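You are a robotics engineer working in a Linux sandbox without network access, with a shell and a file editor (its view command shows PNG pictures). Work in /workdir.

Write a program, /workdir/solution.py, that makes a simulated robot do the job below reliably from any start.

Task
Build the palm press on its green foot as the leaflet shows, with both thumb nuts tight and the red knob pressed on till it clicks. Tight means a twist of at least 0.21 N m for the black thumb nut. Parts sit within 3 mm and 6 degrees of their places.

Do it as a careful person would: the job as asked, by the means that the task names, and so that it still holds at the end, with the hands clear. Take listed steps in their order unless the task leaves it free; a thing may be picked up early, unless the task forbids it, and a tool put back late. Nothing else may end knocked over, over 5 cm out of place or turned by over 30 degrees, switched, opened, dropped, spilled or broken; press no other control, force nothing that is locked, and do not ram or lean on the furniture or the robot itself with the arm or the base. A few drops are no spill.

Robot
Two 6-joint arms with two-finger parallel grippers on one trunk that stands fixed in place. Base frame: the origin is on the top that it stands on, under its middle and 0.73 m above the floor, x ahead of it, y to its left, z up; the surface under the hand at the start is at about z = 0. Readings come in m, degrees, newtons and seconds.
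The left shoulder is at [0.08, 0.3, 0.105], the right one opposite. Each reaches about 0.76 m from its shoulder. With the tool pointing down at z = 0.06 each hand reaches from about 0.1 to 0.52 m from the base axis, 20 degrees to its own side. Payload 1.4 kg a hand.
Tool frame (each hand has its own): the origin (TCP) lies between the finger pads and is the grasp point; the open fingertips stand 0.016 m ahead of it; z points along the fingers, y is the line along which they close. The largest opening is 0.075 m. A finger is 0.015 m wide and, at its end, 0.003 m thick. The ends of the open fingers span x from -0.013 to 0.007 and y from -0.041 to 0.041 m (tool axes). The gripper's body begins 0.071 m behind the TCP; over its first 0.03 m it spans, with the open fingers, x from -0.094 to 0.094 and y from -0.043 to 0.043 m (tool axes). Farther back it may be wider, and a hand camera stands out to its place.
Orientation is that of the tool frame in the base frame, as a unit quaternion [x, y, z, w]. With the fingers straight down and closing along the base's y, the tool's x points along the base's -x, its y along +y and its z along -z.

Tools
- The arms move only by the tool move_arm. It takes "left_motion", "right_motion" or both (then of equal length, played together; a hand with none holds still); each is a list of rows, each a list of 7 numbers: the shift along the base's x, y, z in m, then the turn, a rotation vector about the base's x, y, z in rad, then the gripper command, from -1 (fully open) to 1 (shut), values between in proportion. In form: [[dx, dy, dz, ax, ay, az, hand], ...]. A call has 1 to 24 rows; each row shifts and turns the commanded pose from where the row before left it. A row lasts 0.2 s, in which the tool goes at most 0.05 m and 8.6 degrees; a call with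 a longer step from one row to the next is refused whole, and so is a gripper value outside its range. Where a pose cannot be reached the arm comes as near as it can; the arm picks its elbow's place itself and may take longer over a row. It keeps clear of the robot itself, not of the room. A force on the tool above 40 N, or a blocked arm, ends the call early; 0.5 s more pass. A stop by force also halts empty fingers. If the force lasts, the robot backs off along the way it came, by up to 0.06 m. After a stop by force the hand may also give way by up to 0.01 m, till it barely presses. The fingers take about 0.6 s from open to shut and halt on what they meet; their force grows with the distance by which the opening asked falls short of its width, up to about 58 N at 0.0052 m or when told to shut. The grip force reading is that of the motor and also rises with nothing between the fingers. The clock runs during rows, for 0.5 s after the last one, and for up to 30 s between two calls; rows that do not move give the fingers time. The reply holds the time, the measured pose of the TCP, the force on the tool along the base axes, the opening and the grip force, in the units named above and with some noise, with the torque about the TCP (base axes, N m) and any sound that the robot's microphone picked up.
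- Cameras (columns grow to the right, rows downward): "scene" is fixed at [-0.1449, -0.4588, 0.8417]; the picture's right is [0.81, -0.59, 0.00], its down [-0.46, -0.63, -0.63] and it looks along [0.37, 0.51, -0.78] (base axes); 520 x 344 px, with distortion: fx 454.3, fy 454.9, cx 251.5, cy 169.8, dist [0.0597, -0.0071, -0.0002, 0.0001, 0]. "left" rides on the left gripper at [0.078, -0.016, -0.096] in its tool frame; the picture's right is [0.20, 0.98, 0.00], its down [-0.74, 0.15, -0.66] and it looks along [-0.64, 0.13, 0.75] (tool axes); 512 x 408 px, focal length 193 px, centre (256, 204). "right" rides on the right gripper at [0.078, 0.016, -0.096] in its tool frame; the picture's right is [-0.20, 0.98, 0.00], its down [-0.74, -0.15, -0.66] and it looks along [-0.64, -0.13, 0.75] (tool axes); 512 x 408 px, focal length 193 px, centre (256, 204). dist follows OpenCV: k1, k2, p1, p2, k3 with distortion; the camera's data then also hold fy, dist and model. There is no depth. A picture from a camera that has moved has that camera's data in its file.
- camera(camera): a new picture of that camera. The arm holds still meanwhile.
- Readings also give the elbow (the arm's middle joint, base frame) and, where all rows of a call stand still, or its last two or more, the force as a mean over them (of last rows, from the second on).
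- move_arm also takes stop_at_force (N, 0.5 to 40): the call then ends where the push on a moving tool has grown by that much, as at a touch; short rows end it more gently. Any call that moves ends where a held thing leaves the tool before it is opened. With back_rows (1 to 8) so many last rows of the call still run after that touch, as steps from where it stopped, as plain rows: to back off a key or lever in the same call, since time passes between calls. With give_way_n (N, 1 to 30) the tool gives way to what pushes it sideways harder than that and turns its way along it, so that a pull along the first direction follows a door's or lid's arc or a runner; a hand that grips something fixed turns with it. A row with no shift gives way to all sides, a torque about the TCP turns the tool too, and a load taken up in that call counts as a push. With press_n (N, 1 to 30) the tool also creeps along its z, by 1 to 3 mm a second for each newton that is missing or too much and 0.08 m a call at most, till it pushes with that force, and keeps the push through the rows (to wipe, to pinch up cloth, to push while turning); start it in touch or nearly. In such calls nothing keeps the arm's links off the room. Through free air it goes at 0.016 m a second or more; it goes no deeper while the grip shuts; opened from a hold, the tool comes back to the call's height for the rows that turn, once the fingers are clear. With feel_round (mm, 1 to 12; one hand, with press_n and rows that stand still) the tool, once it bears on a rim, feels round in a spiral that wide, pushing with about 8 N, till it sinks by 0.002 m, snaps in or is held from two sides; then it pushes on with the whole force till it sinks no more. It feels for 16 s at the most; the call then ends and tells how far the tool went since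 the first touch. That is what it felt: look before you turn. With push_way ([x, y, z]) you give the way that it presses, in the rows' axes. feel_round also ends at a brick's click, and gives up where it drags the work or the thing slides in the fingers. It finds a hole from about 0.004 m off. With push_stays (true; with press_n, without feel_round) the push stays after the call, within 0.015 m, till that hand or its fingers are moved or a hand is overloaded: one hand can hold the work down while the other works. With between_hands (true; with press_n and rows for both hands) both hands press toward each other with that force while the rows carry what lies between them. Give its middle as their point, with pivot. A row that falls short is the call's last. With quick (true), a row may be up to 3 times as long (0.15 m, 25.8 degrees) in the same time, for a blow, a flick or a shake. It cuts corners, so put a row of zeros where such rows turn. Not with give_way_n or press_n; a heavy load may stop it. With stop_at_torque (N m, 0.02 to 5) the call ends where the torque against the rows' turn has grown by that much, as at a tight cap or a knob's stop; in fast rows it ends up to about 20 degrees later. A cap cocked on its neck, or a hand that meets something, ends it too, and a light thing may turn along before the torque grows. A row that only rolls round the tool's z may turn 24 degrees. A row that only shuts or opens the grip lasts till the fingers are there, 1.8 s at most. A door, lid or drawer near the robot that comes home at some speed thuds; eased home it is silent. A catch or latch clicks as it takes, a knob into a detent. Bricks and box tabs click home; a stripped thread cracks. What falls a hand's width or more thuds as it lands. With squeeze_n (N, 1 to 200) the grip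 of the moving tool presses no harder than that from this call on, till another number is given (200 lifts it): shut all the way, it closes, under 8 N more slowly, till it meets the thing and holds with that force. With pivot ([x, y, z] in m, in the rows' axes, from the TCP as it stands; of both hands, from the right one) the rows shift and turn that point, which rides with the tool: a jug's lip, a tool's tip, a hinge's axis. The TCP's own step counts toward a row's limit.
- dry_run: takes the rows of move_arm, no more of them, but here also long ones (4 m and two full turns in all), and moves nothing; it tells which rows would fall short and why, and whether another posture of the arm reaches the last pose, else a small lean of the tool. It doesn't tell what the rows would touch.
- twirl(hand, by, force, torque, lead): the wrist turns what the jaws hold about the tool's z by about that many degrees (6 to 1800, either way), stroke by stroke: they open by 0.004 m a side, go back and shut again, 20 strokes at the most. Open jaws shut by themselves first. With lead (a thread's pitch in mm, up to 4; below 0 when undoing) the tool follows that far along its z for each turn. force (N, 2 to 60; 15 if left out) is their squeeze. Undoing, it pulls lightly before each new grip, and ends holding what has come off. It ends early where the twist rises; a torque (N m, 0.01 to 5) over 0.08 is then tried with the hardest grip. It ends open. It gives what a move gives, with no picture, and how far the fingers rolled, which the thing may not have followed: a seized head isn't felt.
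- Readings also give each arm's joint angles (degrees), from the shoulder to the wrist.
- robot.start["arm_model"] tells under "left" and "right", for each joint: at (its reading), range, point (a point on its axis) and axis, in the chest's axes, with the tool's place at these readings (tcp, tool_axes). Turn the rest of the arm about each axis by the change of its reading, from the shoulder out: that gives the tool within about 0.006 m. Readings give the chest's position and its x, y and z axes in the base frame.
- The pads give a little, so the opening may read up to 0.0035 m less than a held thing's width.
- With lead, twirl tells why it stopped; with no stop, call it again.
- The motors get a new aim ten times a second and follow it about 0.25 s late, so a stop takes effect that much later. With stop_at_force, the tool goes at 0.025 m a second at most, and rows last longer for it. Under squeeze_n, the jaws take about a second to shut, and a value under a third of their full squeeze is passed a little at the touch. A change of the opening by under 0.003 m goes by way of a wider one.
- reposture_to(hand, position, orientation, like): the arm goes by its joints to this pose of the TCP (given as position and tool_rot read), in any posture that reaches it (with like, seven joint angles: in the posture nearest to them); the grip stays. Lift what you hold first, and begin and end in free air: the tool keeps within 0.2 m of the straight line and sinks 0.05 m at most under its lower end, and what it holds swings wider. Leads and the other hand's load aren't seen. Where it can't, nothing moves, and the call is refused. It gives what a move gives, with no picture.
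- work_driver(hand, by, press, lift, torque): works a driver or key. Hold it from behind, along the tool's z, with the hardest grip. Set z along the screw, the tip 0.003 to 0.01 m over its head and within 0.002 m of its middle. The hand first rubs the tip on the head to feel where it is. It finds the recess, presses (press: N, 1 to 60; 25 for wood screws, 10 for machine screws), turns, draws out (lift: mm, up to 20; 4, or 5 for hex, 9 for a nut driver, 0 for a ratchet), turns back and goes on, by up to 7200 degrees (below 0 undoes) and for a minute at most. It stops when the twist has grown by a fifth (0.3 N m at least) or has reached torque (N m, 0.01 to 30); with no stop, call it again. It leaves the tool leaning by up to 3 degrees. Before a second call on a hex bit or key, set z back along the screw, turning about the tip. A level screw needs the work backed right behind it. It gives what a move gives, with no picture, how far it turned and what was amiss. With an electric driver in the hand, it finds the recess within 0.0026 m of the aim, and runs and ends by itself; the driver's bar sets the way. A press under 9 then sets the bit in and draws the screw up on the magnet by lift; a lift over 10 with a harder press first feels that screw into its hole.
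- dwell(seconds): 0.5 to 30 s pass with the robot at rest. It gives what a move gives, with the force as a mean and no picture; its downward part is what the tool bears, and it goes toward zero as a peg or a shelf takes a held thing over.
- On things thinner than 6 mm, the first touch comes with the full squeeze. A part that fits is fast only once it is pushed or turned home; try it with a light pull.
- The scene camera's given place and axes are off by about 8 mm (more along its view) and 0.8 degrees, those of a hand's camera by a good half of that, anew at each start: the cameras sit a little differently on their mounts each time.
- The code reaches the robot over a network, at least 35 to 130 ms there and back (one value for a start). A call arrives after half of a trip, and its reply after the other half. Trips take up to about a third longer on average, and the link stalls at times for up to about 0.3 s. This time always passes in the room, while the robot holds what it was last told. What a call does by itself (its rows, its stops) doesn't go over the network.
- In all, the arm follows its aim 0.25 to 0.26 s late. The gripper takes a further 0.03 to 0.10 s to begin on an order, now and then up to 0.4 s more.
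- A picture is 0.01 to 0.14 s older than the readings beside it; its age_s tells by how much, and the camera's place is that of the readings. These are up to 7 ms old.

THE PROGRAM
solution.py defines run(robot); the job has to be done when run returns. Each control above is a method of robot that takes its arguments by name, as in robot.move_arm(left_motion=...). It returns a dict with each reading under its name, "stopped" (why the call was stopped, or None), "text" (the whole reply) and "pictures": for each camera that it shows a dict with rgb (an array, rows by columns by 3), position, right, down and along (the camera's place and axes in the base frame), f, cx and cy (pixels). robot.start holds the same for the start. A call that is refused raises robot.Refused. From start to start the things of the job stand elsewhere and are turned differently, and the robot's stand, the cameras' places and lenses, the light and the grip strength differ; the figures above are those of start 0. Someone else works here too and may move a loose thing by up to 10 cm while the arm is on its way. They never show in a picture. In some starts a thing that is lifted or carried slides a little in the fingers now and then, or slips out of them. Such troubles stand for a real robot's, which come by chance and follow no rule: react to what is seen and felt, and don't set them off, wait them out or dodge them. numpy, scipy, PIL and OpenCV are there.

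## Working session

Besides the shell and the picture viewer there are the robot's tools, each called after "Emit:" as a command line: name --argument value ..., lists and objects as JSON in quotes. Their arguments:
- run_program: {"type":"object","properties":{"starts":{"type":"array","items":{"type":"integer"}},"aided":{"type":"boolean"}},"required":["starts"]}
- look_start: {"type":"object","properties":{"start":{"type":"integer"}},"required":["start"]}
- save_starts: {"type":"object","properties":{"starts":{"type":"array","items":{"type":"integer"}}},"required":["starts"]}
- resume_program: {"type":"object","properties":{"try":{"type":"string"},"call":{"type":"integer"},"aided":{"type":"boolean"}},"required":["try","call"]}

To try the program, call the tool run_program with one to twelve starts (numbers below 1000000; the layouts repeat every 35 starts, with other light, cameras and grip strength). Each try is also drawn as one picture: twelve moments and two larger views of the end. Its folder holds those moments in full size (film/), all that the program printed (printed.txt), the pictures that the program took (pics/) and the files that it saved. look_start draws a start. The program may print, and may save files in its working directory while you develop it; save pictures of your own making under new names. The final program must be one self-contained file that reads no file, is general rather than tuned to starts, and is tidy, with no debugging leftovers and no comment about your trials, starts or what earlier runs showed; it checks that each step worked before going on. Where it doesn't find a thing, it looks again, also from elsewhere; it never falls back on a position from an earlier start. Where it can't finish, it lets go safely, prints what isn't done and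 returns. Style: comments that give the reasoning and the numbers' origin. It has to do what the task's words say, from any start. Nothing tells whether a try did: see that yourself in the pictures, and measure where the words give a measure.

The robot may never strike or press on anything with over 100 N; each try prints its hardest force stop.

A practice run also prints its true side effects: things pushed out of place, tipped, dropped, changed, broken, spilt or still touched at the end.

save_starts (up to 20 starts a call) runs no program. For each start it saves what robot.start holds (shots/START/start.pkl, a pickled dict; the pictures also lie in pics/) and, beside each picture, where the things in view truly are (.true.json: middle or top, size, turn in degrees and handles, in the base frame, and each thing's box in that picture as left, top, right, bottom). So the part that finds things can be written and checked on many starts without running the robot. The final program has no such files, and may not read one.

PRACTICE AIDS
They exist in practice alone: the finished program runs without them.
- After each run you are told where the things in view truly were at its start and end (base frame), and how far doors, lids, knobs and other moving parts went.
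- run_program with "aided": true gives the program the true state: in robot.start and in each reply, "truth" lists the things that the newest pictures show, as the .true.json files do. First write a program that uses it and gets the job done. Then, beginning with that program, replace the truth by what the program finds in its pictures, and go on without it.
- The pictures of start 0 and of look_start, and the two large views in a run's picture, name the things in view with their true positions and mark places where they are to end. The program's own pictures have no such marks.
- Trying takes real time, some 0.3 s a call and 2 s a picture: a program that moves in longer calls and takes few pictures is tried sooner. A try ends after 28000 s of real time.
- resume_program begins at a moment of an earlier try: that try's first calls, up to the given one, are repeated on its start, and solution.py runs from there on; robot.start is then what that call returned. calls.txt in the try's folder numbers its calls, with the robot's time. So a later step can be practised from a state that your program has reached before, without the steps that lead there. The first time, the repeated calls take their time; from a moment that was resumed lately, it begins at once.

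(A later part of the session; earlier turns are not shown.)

```bash
cd /workdir && cat src/a_geometry.py src/b_shapes.py src/c_arm.py
```

```text
"""Build the palm press: die, two sleeves, bridge, two thumb nuts, spring, ram, knob.

The fits are about half a millimetre wide, while the arms are soft, sticky and read
several degrees wrong. So each arm first calibrates itself by looking at the foot, the
parts are found in those same pictures, and every part is measured again by the hand's
camera before it is gripped and before it is put in.

Units are m, rad, N and s. A pose is a 4 x 4 matrix. "The room" is the base frame, pinned
to the foot where that was first seen.
"""
import collections
import functools
import itertools

import cv2
import numpy as np
from scipy.ndimage import median_filter, minimum_filter1d
from scipy.spatial.transform import Rotation

MM = 1e-3
DEG = np.pi / 180
UP = np.array([0.0, 0.0, 1.0])


class Failed(Exception):
    """A step did not work out; the text says what was seen or felt."""


# ---------------------------------------------------------------- geometry

def turn(vector):
    """The rotation matrix of a rotation vector."""
    return cv2.Rodrigues(np.array(vector, float))[0]


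def turn_of(matrix):
    """The rotation vector of a rotation matrix or a pose."""
    return Rotation.from_matrix(matrix[:3, :3]).as_rotvec()


def pose(place=(0, 0, 0), axes=None):
    result = np.eye(4)
    result[:3, 3] = place
    if axes is not None:
        result[:3, :3] = axes
    return result


def inverse(frame):
    return pose(-frame[:3, 3] @ frame[:3, :3], frame[:3, :3].T)


def carry(frame, points):
    """Points given in a frame, as seen from outside it."""
    return np.asarray(points) @ frame[:3, :3].T + frame[:3, 3]


def step(six):
    """The pose of a shift and a rotation vector."""
    return pose(six[:3], turn(six[3:]))


def step_between(first, second):
    """The six numbers for which first @ step(six) is second."""
    change = inverse(first) @ second
    return np.r_[change[:3, 3], turn_of(change)]


def raised(frame, height):
    return pose(height * UP) @ frame


def blend(first, second, share):
    return first @ step(share * step_between(first, second))


def norm(vector):
    return np.linalg.norm(vector, axis=-1)


def hand_axes(heading, tilt, lean=0.0):
    """Fingers down, swung forward by tilt toward the heading, and sideways by lean."""
    return (turn(heading * UP) @ turn([lean, 0, 0]) @ turn([0, -tilt, 0])
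            @ np.diag([-1.0, 1.0, -1.0]))


# ---------------------------------------------------------------- shapes

def line_points(start, end, count):
    """Points along a line, each with the line's direction."""
    start, end = np.array(start, float), np.array(end, float)
    shares = np.arange(1, count + 1)[:, None] / (count + 1)
    return np.c_[start + shares * (end - start),
                 np.tile((end - start) / norm(end - start), (count, 1))]


def circle_points(x, y, z, radius):
    """Points round a level circle, about 2.5 mm apart, each with its tangent."""
    angle = np.linspace(0, 2 * np.pi, max(12, int(radius / 0.4 / MM)), endpoint=False)
    cos, sin = np.cos(angle), np.sin(angle)
    return np.c_[x + radius * cos, y + radius * sin, z + 0 * cos, -sin, cos, 0 * cos]


def slab(starts, ways, low, high):
    """Where rays enter and leave the space between two values of one coordinate."""
    one, other = (low - starts) / ways, (high - starts) / ways
    return np.minimum(one, other), np.maximum(one, other)


def outside_distance(*beyond):
    """Signed distance from a solid, given how far points lie beyond each pair of faces."""
    beyond = np.stack(beyond, -1)
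    return norm(np.maximum(beyond, 0)) + np.minimum(beyond.max(-1), 0)


SKIN = 0.15 * MM  # solids shrink by this in sight tests, so as not to hide their own edges


class Round:
    """An upright cylinder, given in mm, with a bore that shows as a circle on its top."""

    def __init__(self, radius, low, high, bore=0, x=0, y=0):
        self.radius, self.low, self.high, self.bore, self.x, self.y = (
            MM * np.array([radius, low, high, bore, x, y]))

    def edges(self, eye):
        x, y, radius = self.x, self.y, self.radius
        found = [circle_points(x, y, z, radius) for z in (self.low, self.high)]
        if self.bore:
            found.append(circle_points(x, y, self.high, self.bore))
        facing = np.arctan2(eye[1] - y, eye[0] - x)
        aside = np.arccos(radius / max(np.hypot(eye[0] - x, eye[1] - y), radius))
        count = max(2, int((self.high - self.low) / (3.5 * MM)))
        for angle in (facing - aside, facing + aside):
            at = x + radius * np.cos(angle), y + radius * np.sin(angle)
            found.append(line_points((*at, self.low), (*at, self.high), count))
        return np.vstack(found)

    def hides(self, points, eye):
        ways = eye - points + 1e-12
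        enter, leave = slab(points[:, 2], ways[:, 2], self.low + SKIN, self.high - SKIN)
        off, ways = points[:, :2] - (self.x, self.y), ways[:, :2]
        a, b = (ways * ways).sum(1), (off * ways).sum(1)
        c = (off * off).sum(1) - (self.radius - SKIN) ** 2
        root = np.sqrt(np.maximum(b * b - a * c, 0))
        enter, leave = np.maximum(enter, (-b - root) / a), np.minimum(leave, (root - b) / a)
        return np.minimum(leave, 1) > np.maximum(enter, 0)

    def distance(self, points):
        x, y, z = points.T
        return outside_distance(np.hypot(x - self.x, y - self.y) - self.radius,
                                np.maximum(z - self.high, self.low - z))


class Block:
    """An upright box about the z axis, given in mm by its half sizes and two heights."""

    def __init__(self, half_x, half_y, low, high):
        self.half_x, self.half_y, self.low, self.high = MM * np.array([half_x, half_y, low, high])

    def edges(self, _eye):
        corners = np.array([(1, 1), (-1, 1), (-1, -1), (1, -1)]) * (self.half_x, self.half_y)
        found = []
        for one, other in zip(corners, np.roll(corners, 1, 0)):
            count = int(norm(one - other) / (4 * MM))
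            found += [line_points((*one, z), (*other, z), count) for z in (self.low, self.high)]
            found.append(line_points((*one, self.low), (*one, self.high), 3))
        return np.vstack(found)

    def hides(self, points, eye):
        enter, leave = slab(points, eye - points + 1e-12,
                            np.array([-self.half_x, -self.half_y, self.low]) + SKIN,
                            np.array([self.half_x, self.half_y, self.high]) - SKIN)
        return np.minimum(leave.min(1), 1) > np.maximum(enter.max(1), 0)

    def distance(self, points):
        x, y, z = points.T
        return outside_distance(abs(x) - self.half_x, abs(y) - self.half_y,
                                np.maximum(z - self.high, self.low - z))


# The kit's dimensions, measured photogrammetrically. Each origin is the middle of the
# underside. Foot and bridge are long along their x.
SHAPES = {
    "foot": [Block(84.9, 44.9, 0.6, 17.9), Round(13.2, 17.8, 17.9)]
    + [Round(3.7, 17.9, 108.3, x=x) for x in (-50, 50)]
    + [Round(3.9, 108.3, 122.4, x=x) for x in (-50, 50)]
    + [Round(5.1, 17.9, 22.1, x=x, y=y) for x in (-74.1, 74.1) for y in (-33, 33)],
    "die": [Round(12.6, 0.4, 20.2, bore=10.3)],
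    "sleeve": [Round(11, 0.4, 75, bore=4.5)],
    "bridge": [Block(67.9, 18, 0.4, 16), Round(8.8, 16, 24.2, bore=6.6)]
    + [Round(4.2, 15.9, 16, x=x) for x in (-50, 50)],
    "nut": [Round(14.7, 5.3, 14.8, bore=3.9), Round(8, 0.4, 5.3)],
    "spring": [Round(11.3, 0.4, 30, bore=9.5)],
    "ram": [Round(5.8, 0.4, 82.2), Round(14, 82.2, 89.6), Round(4.9, 89.6, 100.4)],
    "knob": [Round(11.2, 0.4, 16.3), Round(20.8, 16.3, 25.2)],
    "robot": [Round(55, 0, 75), Round(32, 75, 900)]  # the camera mast and the arms' turrets
    + [Round(45, 0, 150, x=60, y=y) for y in (-300, 300)],
}


class Thing:
    """A piece of the kit and where it is believed to be (None while that is unknown)."""

    def __init__(self, kind, frame=None):
        self.kind, self.frame, self.solids = kind, frame, SHAPES[kind]
        self.height = max(solid.high for solid in self.solids)
        self.reach = max(norm(solid.edges(UP)[:, :3]).max() for solid in self.solids)
        self.fitted = False

    @property
    def place(self):
        return self.frame[:3, 3]

    def edges(self, eye):
        """Points on the edges and outlines as seen from the eye, and their tangents."""
        eye = carry(inverse(self.frame), eye)
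        found = np.vstack([solid.edges(eye) for solid in self.solids])
        return carry(self.frame, found[:, :3]), found[:, 3:] @ self.frame[:3, :3].T

    def hides(self, points, eye):
        back = inverse(self.frame)
        points, eye = carry(back, points), carry(back, eye)
        return np.any([solid.hides(points, eye) for solid in self.solids], axis=0)

    def distance(self, points):
        points = carry(inverse(self.frame), points)
        return np.min([solid.distance(points) for solid in self.solids], axis=0)


# A finger is a blade. Its sections in mm, measured with the other hand's camera:
# tool z, least and greatest tool x, and thickness outward from the pad.
FINGER_SECTIONS = MM * np.array([(15.7, -6.3, 5.4, 3.0), (-12, -30, 6, 7.6), (-30, -46, 6, 15.2),
                                 (-44, -66, 6, 21), (-52, -92, 6, 24), (-71, -92, 6, 25)])
# Straight stretches of a finger's outline in its own camera: (x, from the pad, z) in mm.
FINGER_OUTLINE = [((5.39, 0, 15.63), (5.39, 3.04, 15.63), 1),
                  ((5.39, 3.04, 15.63), (5.94, 7.62, -12.02), 10),
                  ((5.94, 7.62, -12.02), (6.03, 23.74, -50.69), 16),
                  ((-6.28, 0, 15.62), (-45.47, 1.78, -30.0), 14)]


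def hand_pieces(opening):
    """Fingers, slide plate and motor as convex pieces, 2 x 2 x 2 corners in the tool frame."""
    pieces = []
    for side in (-1, 1):
        rings = [[[(x, side * (opening / 2 + y), z) for x in (least, most)] for y in (0, thick)]
                 for z, least, most, thick in FINGER_SECTIONS]
        pieces += [np.array(pair) for pair in zip(rings, rings[1:])]
    return pieces + [box_corners((-94, 6), (-43, 43), (-88, -71)),
                     box_corners((-73, -15), (-29, 29), (-195, -88))]


def box_corners(xs, ys, zs):
    return MM * np.array(list(itertools.product(xs, ys, zs)), float).reshape(2, 2, 2, 3)


@functools.lru_cache(maxsize=32)
def hand_surface(opening):
    """Points on the whole hand with its camera, closest together near the fingertips."""
    found = []
    for corners in hand_pieces(opening) + [box_corners((70, 102), (-38, 38), (-127, -90)),
                                           box_corners((-15, 70), (-22, 22), (-122, -105))]:
        spacing = 5 * MM + 0.15 * max(0, -corners[..., 2].max())
        for axis in range(3):
            first, second = np.moveaxis(corners, axis, 0)
            count = int(norm(second - first).max() / spacing) + 2
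            corners = np.linspace(first, second, count, axis=axis)
        outer = np.ones(corners.shape[:3], bool)
        outer[1:-1, 1:-1, 1:-1] = False
        found.append(corners[outer])
    return np.vstack(found)


# ---------------------------------------------------------------- the arms

# Link lengths as robot.start["arm_model"] gives them. Joints here: yaw, shoulder, elbow,
# wrist pitch, wrist swing and roll, signed alike for both arms. The limits keep 3 degrees
# from the stops.
UPPER_ARM, FOREARM, WRIST = 0.264, np.array([0.245, 0, 0.06]), 0.074
SHOULDER_AHEAD, WRIST_TO_TCP = 0.02, np.array([0.044, 0, 0.1662])
LOWEST = DEG * np.array([-145, -85, 5, -85, -85, -115])
HIGHEST = DEG * np.array([145, 115, 172, 85, 85, 115])
FINGERS_DOWN = hand_axes(0, 0)

# A joint is a spring (N m per rad) toward its aim and sticks till that is some tenths of a
# degree away. These values were fitted to the readings after small steps.
STIFFNESS = np.array([80, 80, 80, 10, 10, 10])
FRICTION = DEG * np.array([0.39, 0.45, 0.82, 0.68, 0.73, 0.6])
FRICTION_PER_LOAD = DEG * np.array([0, 0.09, 0, 0, 0, 0])

# What lies between the readings and the truth, as 5 rows of 6: joint zero errors, the
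# camera's error on its mount, the error of the arm's base, flex (rad per N m) and play.
# Typical values and spreads are from calibrating this type of arm on the foot.
USUAL_ERRORS = np.array([np.zeros(6), np.zeros(6), [0, 0, 0, 0, -1.2 * DEG, 0],
                         DEG * np.array([0, 0.045, 0.06, 0.27, 0.4, 0.15]),
                         DEG * np.array([0.18, 0.05, 0.03, 0.02, 0.05, 0.05])])
ERROR_SPREADS = np.array([DEG * np.array([3, 0.6, 0.6, 2, 2, 4]),
                          [6 * MM] * 3 + [0.4 * DEG] * 3,
                          [25 * MM, 25 * MM, 5 * MM, 0.3 * DEG, 0.5 * DEG, 0.3 * DEG],
                          DEG * np.array([0.001, 0.015, 0.03, 0.07, 0.1, 0.1]),
                          DEG * np.array([0.03, 0.02, 0.02, 0.02, 0.02, 0.02])])


def chain(base, joints):
    """The tool's pose, and a point on each joint's axis with that axis."""
    links = [([0, 0, 0], 2, 0), ([SHOULDER_AHEAD, 0, 0], 1, 0), (UPPER_ARM * UP, 1, np.pi / 2),
             (FOREARM, 1, np.pi / 2), (-WRIST * UP, 0, 0), ([0, 0, 0], 2, 0)]
    place, axes, points, ways = base, np.eye(3), [], []
    for (link, axis, straight), angle in zip(links, joints):
        place = place + axes @ link
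        points.append(place)
        ways.append(axes[:, axis])
        axes = axes @ turn(np.eye(3)[axis] * (angle - straight))
    axes = axes @ FINGERS_DOWN
    return pose(place + axes @ WRIST_TO_TCP, axes), np.array(points), np.array(ways)


def jacobian(base, joints):
    """Shift of the TCP and turn of the tool for each joint's turn."""
    tool, points, ways = chain(base, joints)
    return np.c_[np.cross(ways, tool[:3, 3] - points), ways].T


def unchain(base, tool):
    """The elbow-up joint angles for a pose; one too far away gets a straight elbow."""
    wrist = carry(tool, -WRIST_TO_TCP) - base
    yaw = np.arctan2(wrist[1], wrist[0])
    rest = turn(-yaw * UP) @ tool[:3, :3] @ FINGERS_DOWN
    pitch = np.arctan2(rest[0, 2], rest[2, 2])
    out = np.hypot(*wrist[:2]) - SHOULDER_AHEAD + WRIST * np.sin(pitch)
    up = wrist[2] + WRIST * np.cos(pitch)
    fore = norm(FOREARM)
    cos = (out ** 2 + up ** 2 - UPPER_ARM ** 2 - fore ** 2) / (2 * UPPER_ARM * fore)
    bend = np.arccos(np.clip(cos, -1, 1))
    shoulder = np.arctan2(out, up) - np.arctan2(fore * np.sin(bend),
                                                UPPER_ARM + fore * np.cos(bend))
    elbow = bend + np.arctan2(FOREARM[2], FOREARM[0])
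    return np.array([yaw, shoulder, elbow, pitch + np.pi - shoulder - elbow,
                     -np.arcsin(np.clip(rest[1, 2], -1, 1)), np.arctan2(rest[1, 0], rest[1, 1])])


def spare_angle(joints):
    """How far the joints are from their limits; the elbow is kept from going straight."""
    return min((joints - LOWEST).min(), (HIGHEST - joints).min(), joints[2] - 28 * DEG)


def weight_torques(base, joints):
    """The arm's own weight on each joint; the masses are rough, the fitted flex scales them."""
    tool, points, ways = chain(base, joints)
    masses = np.array([0, 1.5, 1.0, 0.47, 0.4, 0.7])
    middles = np.vstack([(points[:4] + points[1:5]) / 2,
                         points[4] + np.array([[0, 0, 0.02], [0.008, 0, 0.08]]) @ tool[:3, :3].T])
    moments = np.array([masses[i:] @ (middles[i:] - points[i]) for i in range(6)])
    return 9.81 * (ways[:, 1] * moments[:, 0] - ways[:, 0] * moments[:, 1])


class Arm:
    """One arm: its readings, its calibration and the aim that its motors were last given."""

    def __init__(self, robot, name):
        self.robot, self.name = robot, name
        self.side = 1 if name == "left" else -1
        self.base = np.array([0.06, 0.3 * self.side, 0.105])
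        self.errors = USUAL_ERRORS.copy()
        self.take_reading(robot.start)
        self.aim = self.target = self.joints  # what the motors are told, and what is meant
        self.trims = np.zeros((2, 6))  # learnt additions to the lead, for turning either way
        self.grip = -1.0
        self.held = self.in_hand = None  # the part in the fingers and its pose in the tool frame
        self.given_mount = inverse(chain(self.base, self.joints)[0]) @ camera_pose(
            robot.start["pictures"][name])

    def take_reading(self, reply):
        """Joint angles come in steps of 0.1 degree; the TCP's reading (0.1 mm) sharpens them."""
        self.reply = reply
        yaw, shoulder, _, elbow, pitch, swing, roll = reply[self.name + "_joint angles"]
        joints = DEG * np.array([-self.side * yaw, shoulder, elbow, pitch,
                                 self.side * (swing - 90), self.side * roll])
        miss = reply[self.name + "_position"] - chain(self.base, joints)[0][:3, 3]
        slopes = jacobian(self.base, joints)[:3]
        trust = (0.12 * MM / (0.04 * DEG)) ** 2
        self.joints = joints + slopes.T @ np.linalg.solve(slopes @ slopes.T + trust * np.eye(3),
                                                          miss)
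        self.opening = reply[self.name + "_gripper_width"]

    def mirrored(self, joints):
        return joints * (self.side, 1, 1, 1, self.side, self.side)

    def posture(self):
        """All that the true pose depends on: joints, their load, and the side of their play."""
        return (self.joints, weight_torques(self.base, self.joints),
                np.tanh((self.aim - self.joints) / (0.23 * DEG)))

    def stand(self, errors):
        return pose(self.base) @ step(errors[2]) @ pose(-self.base)

    def tool_at(self, posture, errors):
        joints, load, side = posture
        true_joints = joints + errors[0] + errors[3] * load - errors[4] * side
        return self.stand(errors) @ chain(self.base, true_joints)[0]

    def mount(self, errors):
        return self.given_mount @ step(errors[1])

    @property
    def tool(self):
        """Where the tool truly is in the room."""
        return self.tool_at(self.posture(), self.errors)

    def tool_for(self, joints):
        """Where the tool truly is at these joint readings."""
        return self.tool_at((joints, weight_torques(self.base, joints), 0), self.errors)

    @property
    def goal(self):
        """The pose that the tool is meant to have."""
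        return self.tool_for(self.target)

    def lead(self, joints, sides):
        """How far beyond the joints the aim has to lie to turn them these ways (1, 0 or -1)."""
        friction = FRICTION + FRICTION_PER_LOAD * abs(weight_torques(self.base, joints))
        return sides * friction + (self.trims * [1 + sides, 1 - sides]).mean(0)

    def joints_for(self, tool):
        """The joint readings at which the tool truly has this pose."""
        joints = unchain(self.base, inverse(self.stand(self.errors)) @ tool)
        return joints - self.errors[0] - self.errors[3] * weight_torques(self.base, joints)

    def send(self, aims, **options):
        """Give the motors one aim per row."""
        for first in range(0, len(aims), 24):
            batch = [np.clip(aim, LOWEST - 2 * DEG, HIGHEST + 2 * DEG)
                     for aim in aims[first:first + 24]]
            tools = [chain(self.base, aim)[0] for aim in [self.aim] + batch]
            rows = [np.r_[after[:3, 3] - before[:3, 3], turn_of(after @ inverse(before)),
                          self.grip].tolist() for before, after in zip(tools, tools[1:])]
            self.take_reading(self.robot.move_arm(**{self.name + "_motion": rows}, **options))
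            self.aim = batch[-1]
            if self.reply["stopped"]:
                note('STOPPED', self.reply["stopped"])  #DBG
                self.aim = self.target = self.joints
                raise Failed(f"the {self.name} arm stopped: {self.reply['stopped']}")

    def rows_through(self, corners, pace=1.0):
        """Aims from corner to corner in joint space, within a row's 50 mm and 8.6 degrees."""
        aims = [self.aim]
        for corner in corners:
            start, change = aims[-1], corner - aims[-1]
            speeds = np.array([jacobian(self.base, start + share * change) @ change
                               for share in np.linspace(0, 1, 5)])
            need = max(norm(speeds[:, :3]).max() / 0.046, norm(speeds[:, 3:]).max() / (8 * DEG))
            count = int(need / pace) + 1
            aims += [start + change * (i + 1) / count for i in range(count)]
        return aims[1:]

    def restate_aim(self, joints):
        """Rows are relative; this absolute move makes the motors' aim known."""
        tool = chain(self.base, joints)[0]
        self.take_reading(self.robot.reposture_to(
            hand=self.name, position=tool[:3, 3].tolist(),
            orientation=Rotation.from_matrix(tool[:3, :3]).as_quat().tolist(),
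            like=self.reply[self.name + "_joint angles"]))
        self.aim = self.target = joints

    def look(self):
        return View(self, self.robot.camera(camera=self.name)["pictures"][self.name])
```

```bash
cd /workdir && cat src/d_vision.py src/e_calibration.py
```

```text
# ---------------------------------------------------------------- pictures

def camera_pose(picture):
    axes = np.column_stack([picture["right"], picture["down"], picture["along"]])
    return pose(picture["position"], Rotation.from_matrix(axes).as_matrix())


def sample(image, pixels, smoothing=cv2.INTER_LINEAR):
    """An image's values at a 2-d array of pixel positions; zero outside it."""
    return cv2.remap(image, pixels.astype(np.float32), None, smoothing)


def ramp(values, zero_at, one_at):
    return np.clip((values - zero_at) / (one_at - zero_at), 0, 1)


class View:
    """A picture from a hand's camera, with the camera's pose in the room."""

    def __init__(self, arm, picture):
        self.arm, self.posture, self.opening = arm, arm.posture(), arm.opening
        self.rgb = np.asarray(picture["rgb"])
        self.focus = picture["f"]
        self.centre = np.array([picture["cx"], picture["cy"]]) - 0.5  # counts pixel middles
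        self.foot_fit = None
        self.follow_calibration()

    def follow_calibration(self):
        """Take the pose from the arm's calibration and blank out the hand itself."""
        mount = self.arm.mount(self.arm.errors)
        self.frame = self.arm.tool_at(self.posture, self.arm.errors) @ mount
        hand = self.outline_mask(hand_pieces(self.opening), mount)
        self.clear = 1 - cv2.dilate(hand, np.ones((7, 7), np.uint8))
        self.clear[:3] = self.clear[-3:] = self.clear[:, :3] = self.clear[:, -3:] = 0

    @property
    def eye(self):
        return self.frame[:3, 3]

    def project(self, points, camera=None):
        """Pixel positions; what lies behind the camera lands far outside the picture."""
        seen = carry(inverse(self.frame if camera is None else camera), points)
        depth = seen[..., 2:]
        pixels = self.centre + self.focus * seen[..., :2] / np.maximum(depth, 0.01)
        return np.where(depth > 0.01, pixels, -1e4)

    def shows(self, points):
        return sample(self.clear, self.project(points)[None], cv2.INTER_NEAREST)[0] > 0

    def outline_mask(self, pieces, camera=None):
        """The pixels covered by some convex pieces, each given by its points."""
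        mask = np.zeros(self.rgb.shape[:2], np.uint8)
        for points in pieces:
            pixels = self.project(points.reshape(-1, 3), camera)
            pixels = pixels[pixels[:, 0] > -1e4]
            if len(pixels):
                cv2.fillConvexPoly(mask, cv2.convexHull(np.rint(pixels).astype(np.int32)), 1)
        return mask

    def smooth(self, blur=0.6):
        return cv2.GaussianBlur(self.rgb.astype(np.float32), (0, 0), blur)

    def tones(self):
        """Brightness, redness and blueness against the bench top, as logarithms.

        Ratios to the bench cancel the camera's colour cast; the last two also ignore shadows.
        """
        red, green, blue = cv2.split(np.log((self.smooth(0.8) + 4) / (self.arm.bench_colour + 4)))
        return green, red - green, blue - green

    def colour(self, name):
        """How much each pixel has the named colour, from 0 to 1."""
        return COLOURS[name](*self.tones()).astype(np.float32)


# Each ramp runs from a tone that the bench or a shadow may have to one that the part has.
COLOURS = {
    "green": lambda light, red, blue: ramp(red, -0.2, -0.36),
    "brass": lambda light, red, blue: ramp(blue, -0.4, -0.8),
    "red": lambda light, red, blue: ramp(red, 0.45, 0.8),
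    "black": lambda light, red, blue: (ramp(light, -0.3, -0.6) * ramp(blue, -0.05, 0.05)
                                       * ramp(abs(red), 0.3, 0.15)),
    "steel": lambda light, red, blue: (ramp(light, -0.8, -0.5) * ramp(blue, 0.01, 0.06)
                                       * ramp(abs(red), 0.3, 0.15)),
    "ground": lambda light, red, blue: ramp(blue, 0.13, 0.07),
    "hole": lambda light, red, blue: ramp(light, -0.5, -1.3),
    "wood": lambda light, red, blue: ramp(red, 0.05, 0.12) * ramp(blue, -0.05, -0.12),
    "paper": lambda light, red, blue: ramp(light, -0.5, -0.2) * ramp(blue, 0.05, 0.11),
    "bench": lambda light, red, blue: ramp(np.hypot(red, blue), 0.13, 0.07),
}


def normals_of(view, camera, points, tangents):
    """Pixel positions of edge points and the unit normals of their edges in the picture."""
    pixels = view.project(points, camera)
    along = view.project(points + 0.1 * MM * tangents, camera) - pixels
    return pixels, along[:, ::-1] * (1, -1) / (norm(along)[:, None] + 1e-12)


def find_edges(image, pixels, normals, reach):
    """Offset along each normal to the clearest colour step within reach, and its size."""
    offsets = np.arange(-reach - 1, reach + 1.01, 0.5)
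    across = pixels[:, None] + offsets[:, None] * normals[:, None]
    along = normals[:, None, ::-1] * (1, -1)
    profile = np.atleast_3d(sum(sample(image, across + k * along, cv2.INTER_CUBIC)
                                for k in (-1, 0, 1)) / 3)
    steps = norm(profile[:, 2:] - profile[:, :-2])
    before, here, after, offsets = steps[:, :-2], steps[:, 1:-1], steps[:, 2:], offsets[2:-2]
    peaks = here * ((here >= before) & (here > after))
    best = np.argmax(peaks * np.exp(-(offsets / reach) ** 2), axis=1)
    at = np.arange(len(pixels)), best
    bend = np.minimum(before[at] - 2 * here[at] + after[at], -1e-6)
    return offsets[best] + np.clip(0.25 * (before[at] - after[at]) / bend, -0.5, 0.5), peaks[at]


def visible_edges(view, thing, others=()):
    """The thing's edge points and tangents that nothing hides in this view."""
    points, tangents = thing.edges(view.eye)
    seen = view.shows(points)
    for other in (thing, *others):
        if seen.any():
            seen[seen] = ~other.hides(points[seen], view.eye)
    return points[seen], tangents[seen]


def edge_equations(view, image, camera, points, tangents, reach):
    """Normal equations for the camera step that lays the points onto the picture's edges.

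    Also returns each point's weight: near 1 on a clear edge that is already met, else near 0.
    """
    if len(points) == 0:
        return np.zeros((6, 6)), np.zeros(6), np.zeros(0)
    pixels, normals = normals_of(view, camera, points, tangents)
    offsets, sizes = find_edges(image, pixels, normals, reach)
    # Grain makes steps of up to about 3 grey levels.
    support = sizes ** 2 / (sizes ** 2 + 6 ** 2) / (1 + (offsets / (0.3 * reach)) ** 2) ** 2
    # Edges under 2.5 pixels apart blur into one another.
    apart = pixels[:, None] - pixels
    ahead = abs(np.einsum("ijk,ik->ij", apart, normals))
    beside = abs(np.einsum("ijk,ik->ij", apart, normals[:, ::-1] * (1, -1)))
    crowded = ((ahead > 0.6) & (ahead < 2.5) & (beside < 1.5)).any(1)
    # Neighbouring points err together, so each counts as good to 0.3 of the reach only.
    weights = support * np.where(crowded, 0.1, 1) / (0.3 * reach) ** 2
    seen = carry(inverse(camera), points)
    slopes = np.c_[normals, -(normals * seen[:, :2]).sum(1) / seen[:, 2]]
    slopes *= view.focus / seen[:, 2:]
    slopes = np.c_[-slopes, np.cross(slopes, seen)]
    return slopes.T @ (slopes * weights[:, None]), slopes.T @ (weights * offsets), support


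def fit_camera(view, image, edges, start, spreads, reaches):
    """Move a camera from its start pose, held there by the spreads, till the edges match.

    Returns the pose, the information that the picture alone gives, and the points' weights.
    """
    camera, hold = start, np.diag(1 / np.square(spreads))
    for reach in reaches:
        information, pull, support = edge_equations(view, image, camera, *edges, reach)
        camera = camera @ step(np.linalg.solve(information + hold,
                                               pull + hold @ step_between(camera, start)))
    return camera, information, support


def fit_thing(thing, views, spreads, reaches, others=()):
    """Move a thing, held at its pose by the spreads, till its edges match in the views.

    Returns the moved thing and the share of its visible edges that are met.
    """
    moved, hold = Thing(thing.kind, thing.frame), np.diag(1 / np.square(spreads))
    images = [view.smooth() for view in views]
    for reach in reaches:
        total, pulls, met = hold.copy(), hold @ step_between(moved.frame, thing.frame), [[]]
        for view, image in zip(views, images):
            information, pull, support = edge_equations(
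                view, image, view.frame, *visible_edges(view, moved, others), reach)
            # A step of the thing acts like the opposite step of the camera.
            seen = inverse(view.frame) @ moved.frame
            axes = seen[:3, :3]
            like = -np.block([[axes, np.cross(seen[:3, 3], axes.T).T], [0 * axes, axes]])
            total, pulls = total + like.T @ information @ like, pulls + like.T @ pull
            met.append(support)
        moved.frame = moved.frame @ step(np.linalg.solve(total, pulls))
    met = np.concatenate(met)
    return moved, met.sum() / max(len(met), 15)


def best_shift(evidence, mask, reach):
    """The shift in pixels that lays a mask over the most evidence, which is signed."""
    padded = np.pad(evidence.astype(np.float32), reach)
    scores = cv2.matchTemplate(padded, mask.astype(np.float32), cv2.TM_CCORR)
    return np.array(cv2.minMaxLoc(scores)[3]) - reach


class Plan:
    """A top-down grid over the bench; rows run along x, columns along y."""

    def __init__(self, least, most, cell):
        self.least, self.cell = np.array(least), cell
        self.places = np.stack(np.meshgrid(*(np.arange(a, b, cell) for a, b in zip(least, most)),
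                                           indexing="ij"), -1)

    def pixels(self, view, height):
        return view.project(np.dstack([self.places, np.full(self.places.shape[:2], height)]))

    def offsets(self, reach):
        """The x and y of the cells of a square kernel."""
        count = int(np.ceil(reach / self.cell))
        return self.cell * np.mgrid[-count:count + 1, -count:count + 1]


def mean_under(image, kernel):
    kernel = kernel.astype(np.float32)
    return cv2.filter2D(image.astype(np.float32), -1, kernel / kernel.sum(),
                        borderType=cv2.BORDER_CONSTANT)


# ---------------------------------------------------------------- calibration

def measure_bench_colour(arm, views):
    """Most of what lies just before the robot is bare bench, so the median is its colour."""
    plan, colours = Plan((0.1, -0.4), (0.4, 0.4), 5 * MM), []
    for view in views:
        pixels = plan.pixels(view, 0)
        colours.append(sample(view.rgb, pixels)[sample(view.clear, pixels) > 0])
    arm.bench_colour = np.median(np.vstack(colours), axis=0).astype(np.float32)


def fit_fingers(arm, views):
    """Find the camera on its mount from the outline of the open fingers.

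    The fingers are dark and keep still while the background changes, so a bright
    percentile over the views shows them against a plain ground.
    """
    view = views[0]
    image = np.percentile([each.rgb for each in views], 75, axis=0).astype(np.float32)
    image = cv2.GaussianBlur(image, (0, 0), 0.6)
    grey = image.mean(2).astype(np.uint8)
    dark = grey < cv2.threshold(grey, 0, 1, cv2.THRESH_OTSU)[0]
    edges = np.vstack([line_points(*(MM * np.array([start, end]) + (0, view.opening / 2, 0))
                                   * (1, side, 1), count)
                       for start, end, count in FINGER_OUTLINE for side in (-1, 1)])
    fits = []
    for nearer in (-8 * MM, 0, 8 * MM):
        start = arm.given_mount @ pose(nearer * UP)
        mask = view.outline_mask(hand_pieces(view.opening), start)
        shift = best_shift(dark - 0.5, mask, 45)
        # The middle of a finger is about 0.1 m from the lens.
        start = start @ pose([*(-shift * 0.1 / view.focus), 0])
        fits.append(fit_camera(view, image, (edges[:, :3], edges[:, 3:]), start, ERROR_SPREADS[1],
                               (16, 12, 9, 6, 4, 3, 2, 2)))
    mount, information, support = max(fits, key=lambda fit: fit[2].mean())
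    note('fingers', arm.name, support.mean(), step_between(arm.given_mount, mount) / ([MM] * 3 + [DEG] * 3))  #DBG
    arm.finger_fit = mount, information
    arm.errors[1] = step_between(arm.given_mount, mount)


def spot_foot(views):
    """The foot, to within the uncalibrated arms' 3 cm: the one green plate of its size."""
    plan, best, found = Plan((0.0, -0.65), (0.55, 0.65), 4 * MM), 0.55, None
    plate, (x, y) = SHAPES["foot"][0], plan.offsets(0.125)
    for view in views:
        green = sample(view.colour("green") * view.clear, plan.pixels(view, plate.high))
        for heading in DEG * np.arange(0, 180, 10):
            cos, sin = np.cos(heading), np.sin(heading)
            beyond = np.maximum(abs(x * cos + y * sin) - plate.half_x,
                                abs(y * cos - x * sin) - plate.half_y)
            scores = (mean_under(green, beyond < 0)
                      - mean_under(green, (beyond > 10 * MM) & (beyond < 25 * MM)))
            scores[plan.places[..., 0] > 0.42] = 0  # farther out stands the leaflet's drawing
            if scores.max() > best:
                best, place = scores.max(), plan.places.reshape(-1, 2)[scores.argmax()]
                found = Thing("foot", pose([*place, 0], turn(heading * UP)))
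    note('foot', best, found and found.frame[:2])  #DBG
    return found


def match_foot_roughly(view, foot):
    """Measure a camera's pose that may be 40 pixels off, by the foot's green outline."""
    green = view.colour("green")
    plate = Thing("foot", foot.frame)
    plate.solids = plate.solids[:1]
    outline = [plate.edges(view.eye)[0]]
    view.foot_fit = None
    if view.shows(outline[0]).mean() < 0.4:
        return
    shift = best_shift((green - 0.5) * view.clear, view.outline_mask(outline), 50)
    middle = view.project(foot.place) - view.centre
    expected, seen = np.r_[middle, view.focus], np.r_[middle + shift, view.focus]
    view.frame = view.frame @ pose(axes=turn(np.cross(seen / norm(seen),
                                                      expected / norm(expected))))
    points, tangents = visible_edges(view, plate)
    inside = cv2.erode(view.outline_mask(outline), np.ones((5, 5), np.uint8))
    if len(points):
        rim = sample(inside, view.project(points)[None], cv2.INTER_NEAREST)[0] == 0
        camera, information, support = fit_camera(
            view, 100 * green, (points[rim], tangents[rim]), view.frame,
            [15 * MM] * 3 + [5 * DEG] * 3, (16, 12, 9, 6, 6))
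        if support.sum() > 30:  # shadows shift the whole outline, so it counts for a tenth
            view.foot_fit = camera, information / 10


def match_foot(view, foot, others=()):
    """Measure the camera's pose against the foot's edges; keep it if enough of them match."""
    camera, information, support = fit_camera(
        view, view.smooth(), visible_edges(view, foot, others), view.frame,
        [5 * MM] * 3 + [2 * DEG] * 3, (4, 3, 3, 2, 2, 2))
    good = support.sum() > max(40, 0.3 * len(support))
    view.foot_fit = (camera, information) if good else None


def whitener(information, floor):
    """Turns a pose's error into standard deviations, allowing for a floor of other errors."""
    spread = np.linalg.inv(information + np.eye(6)) + np.diag(np.square(floor))
    return np.linalg.cholesky(np.linalg.inv(spread)).T


def fit_errors(arm, views):
    """Fit the arm's errors to its views of the foot and of its own fingers.

    Returns how many views agree with the result.
    """
    views = [view for view in views if view.foot_fit]
    # The error model leaves about 0.3 mm and 0.08 degrees unexplained.
    scales = [whitener(view.foot_fit[1], [0.3 * MM] * 3 + [0.08 * DEG] * 3) for view in views]
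    finger_scale = whitener(arm.finger_fit[1], [0.2 * MM] * 3 + [0.1 * DEG] * 3)

    def misses(scores):
        errors = USUAL_ERRORS + ERROR_SPREADS * scores.reshape(5, 6)
        mount = arm.mount(errors)
        return np.array([finger_scale @ step_between(arm.finger_fit[0], mount)] + [
            scale @ step_between(view.foot_fit[0], arm.tool_at(view.posture, errors) @ mount)
            for view, scale in zip(views, scales)])

    scores = ((arm.errors - USUAL_ERRORS) / ERROR_SPREADS).ravel()
    for _ in range(3):
        miss = misses(scores)
        slopes = np.array([(misses(scores + 0.01 * unit) - miss).ravel() / 0.01
                           for unit in np.eye(30)]).T
        weights = np.ones(len(miss))
        for _ in range(8):  # reweighting drops a view that has locked onto the wrong edges
            weighted = slopes.T * np.repeat(weights, 6)
            change = -np.linalg.solve(weighted @ slopes + np.eye(30),
                                      weighted @ miss.ravel() + scores)
            left = np.square(miss + (slopes @ change).reshape(-1, 6)).sum(1)
            weights = 1 / (1 + (left / max(15, 2 * np.median(left))) ** 2)
        scores = scores + change
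    arm.errors = USUAL_ERRORS + ERROR_SPREADS * scores.reshape(5, 6)
    note('errors', arm.name, left.round(0), 'prior', (scores ** 2).sum())  #DBG
    return int((left[1:] < 25).sum())


def centre_room(arms, foot):
    """Shift and turn the room's frame so that the two bases lie where they should, on average."""
    left, right = (carry(arm.stand(arm.errors), arm.base) for arm in arms)
    axes = turn(np.arctan2(*(left - right)[:2]) * UP)
    change = pose((arms[0].base + arms[1].base - axes @ (left + right)) * (0.5, 0.5, 0), axes)
    foot.frame = change @ foot.frame
    for arm in arms:
        base = pose(arm.base)
        arm.errors[2] = step_between(base, change @ arm.stand(arm.errors) @ base)


def calibrate(arms, views, foot):
    """Calibrate both arms; returns for each how many of its views bear the result out."""
    own = {arm: [view for view in views if view.arm is arm] for arm in arms}
    for arm in arms:
        fit_fingers(arm, own[arm])
    for match in [match_foot_roughly] * 2 + [match_foot] * 3:
        centre_room(arms, foot)
        for view in views:
            view.follow_calibration()
            match(view, foot)
        agreeing = [fit_errors(arm, own[arm]) for arm in arms]
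    for view in views:
        view.follow_calibration()
    return agreeing


def viewpoints(arm, target, count, allowed, avoid=(), lowest=0.175):
    """Joint angles, as unlike as can be, from which the camera has the target in full view."""
    bearing = np.arctan2(*(target - arm.base)[1::-1])
    options = []
    for roll, tilt, lean, height, column in itertools.product(
            DEG * np.arange(-90, 91, 30), DEG * np.array([5, 15, 25, 40]),
            DEG * np.array([-20, 0, 20]), (lowest, lowest + 0.05), (-0.45, 0, 0.45)):
        axes = hand_axes(bearing, tilt, lean) @ turn(roll * UP)
        camera = pose(height * UP, axes) @ arm.given_mount
        # The fingers fill the picture from just above its middle down; aim above them.
        ray = camera[:3, :3] @ [column, -0.6, 1]
        if ray[2] > -0.6 * norm(ray):
            continue
        spot = camera[:3, 3] + ray * (target[2] - camera[2, 3]) / ray[2]
        tool = pose(target - spot + height * UP, axes)
        joints = arm.joints_for(tool)
        if spare_angle(joints) > 0 and allowed(arm, tool):
            options.append(joints)
    chosen = list(avoid) or options[:1]
    while options and len(chosen) < len(avoid) + count:
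        # Roll spans three times the range of the other joints, so it is scaled down.
        gaps = norm((np.array(options)[:, None] - chosen) * (1, 1, 1, 1, 1, 0.4)).min(1)
        chosen.append(options.pop(int(gaps.argmax())))
    return sorted(chosen[len(avoid):], key=lambda joints: joints[5])
```

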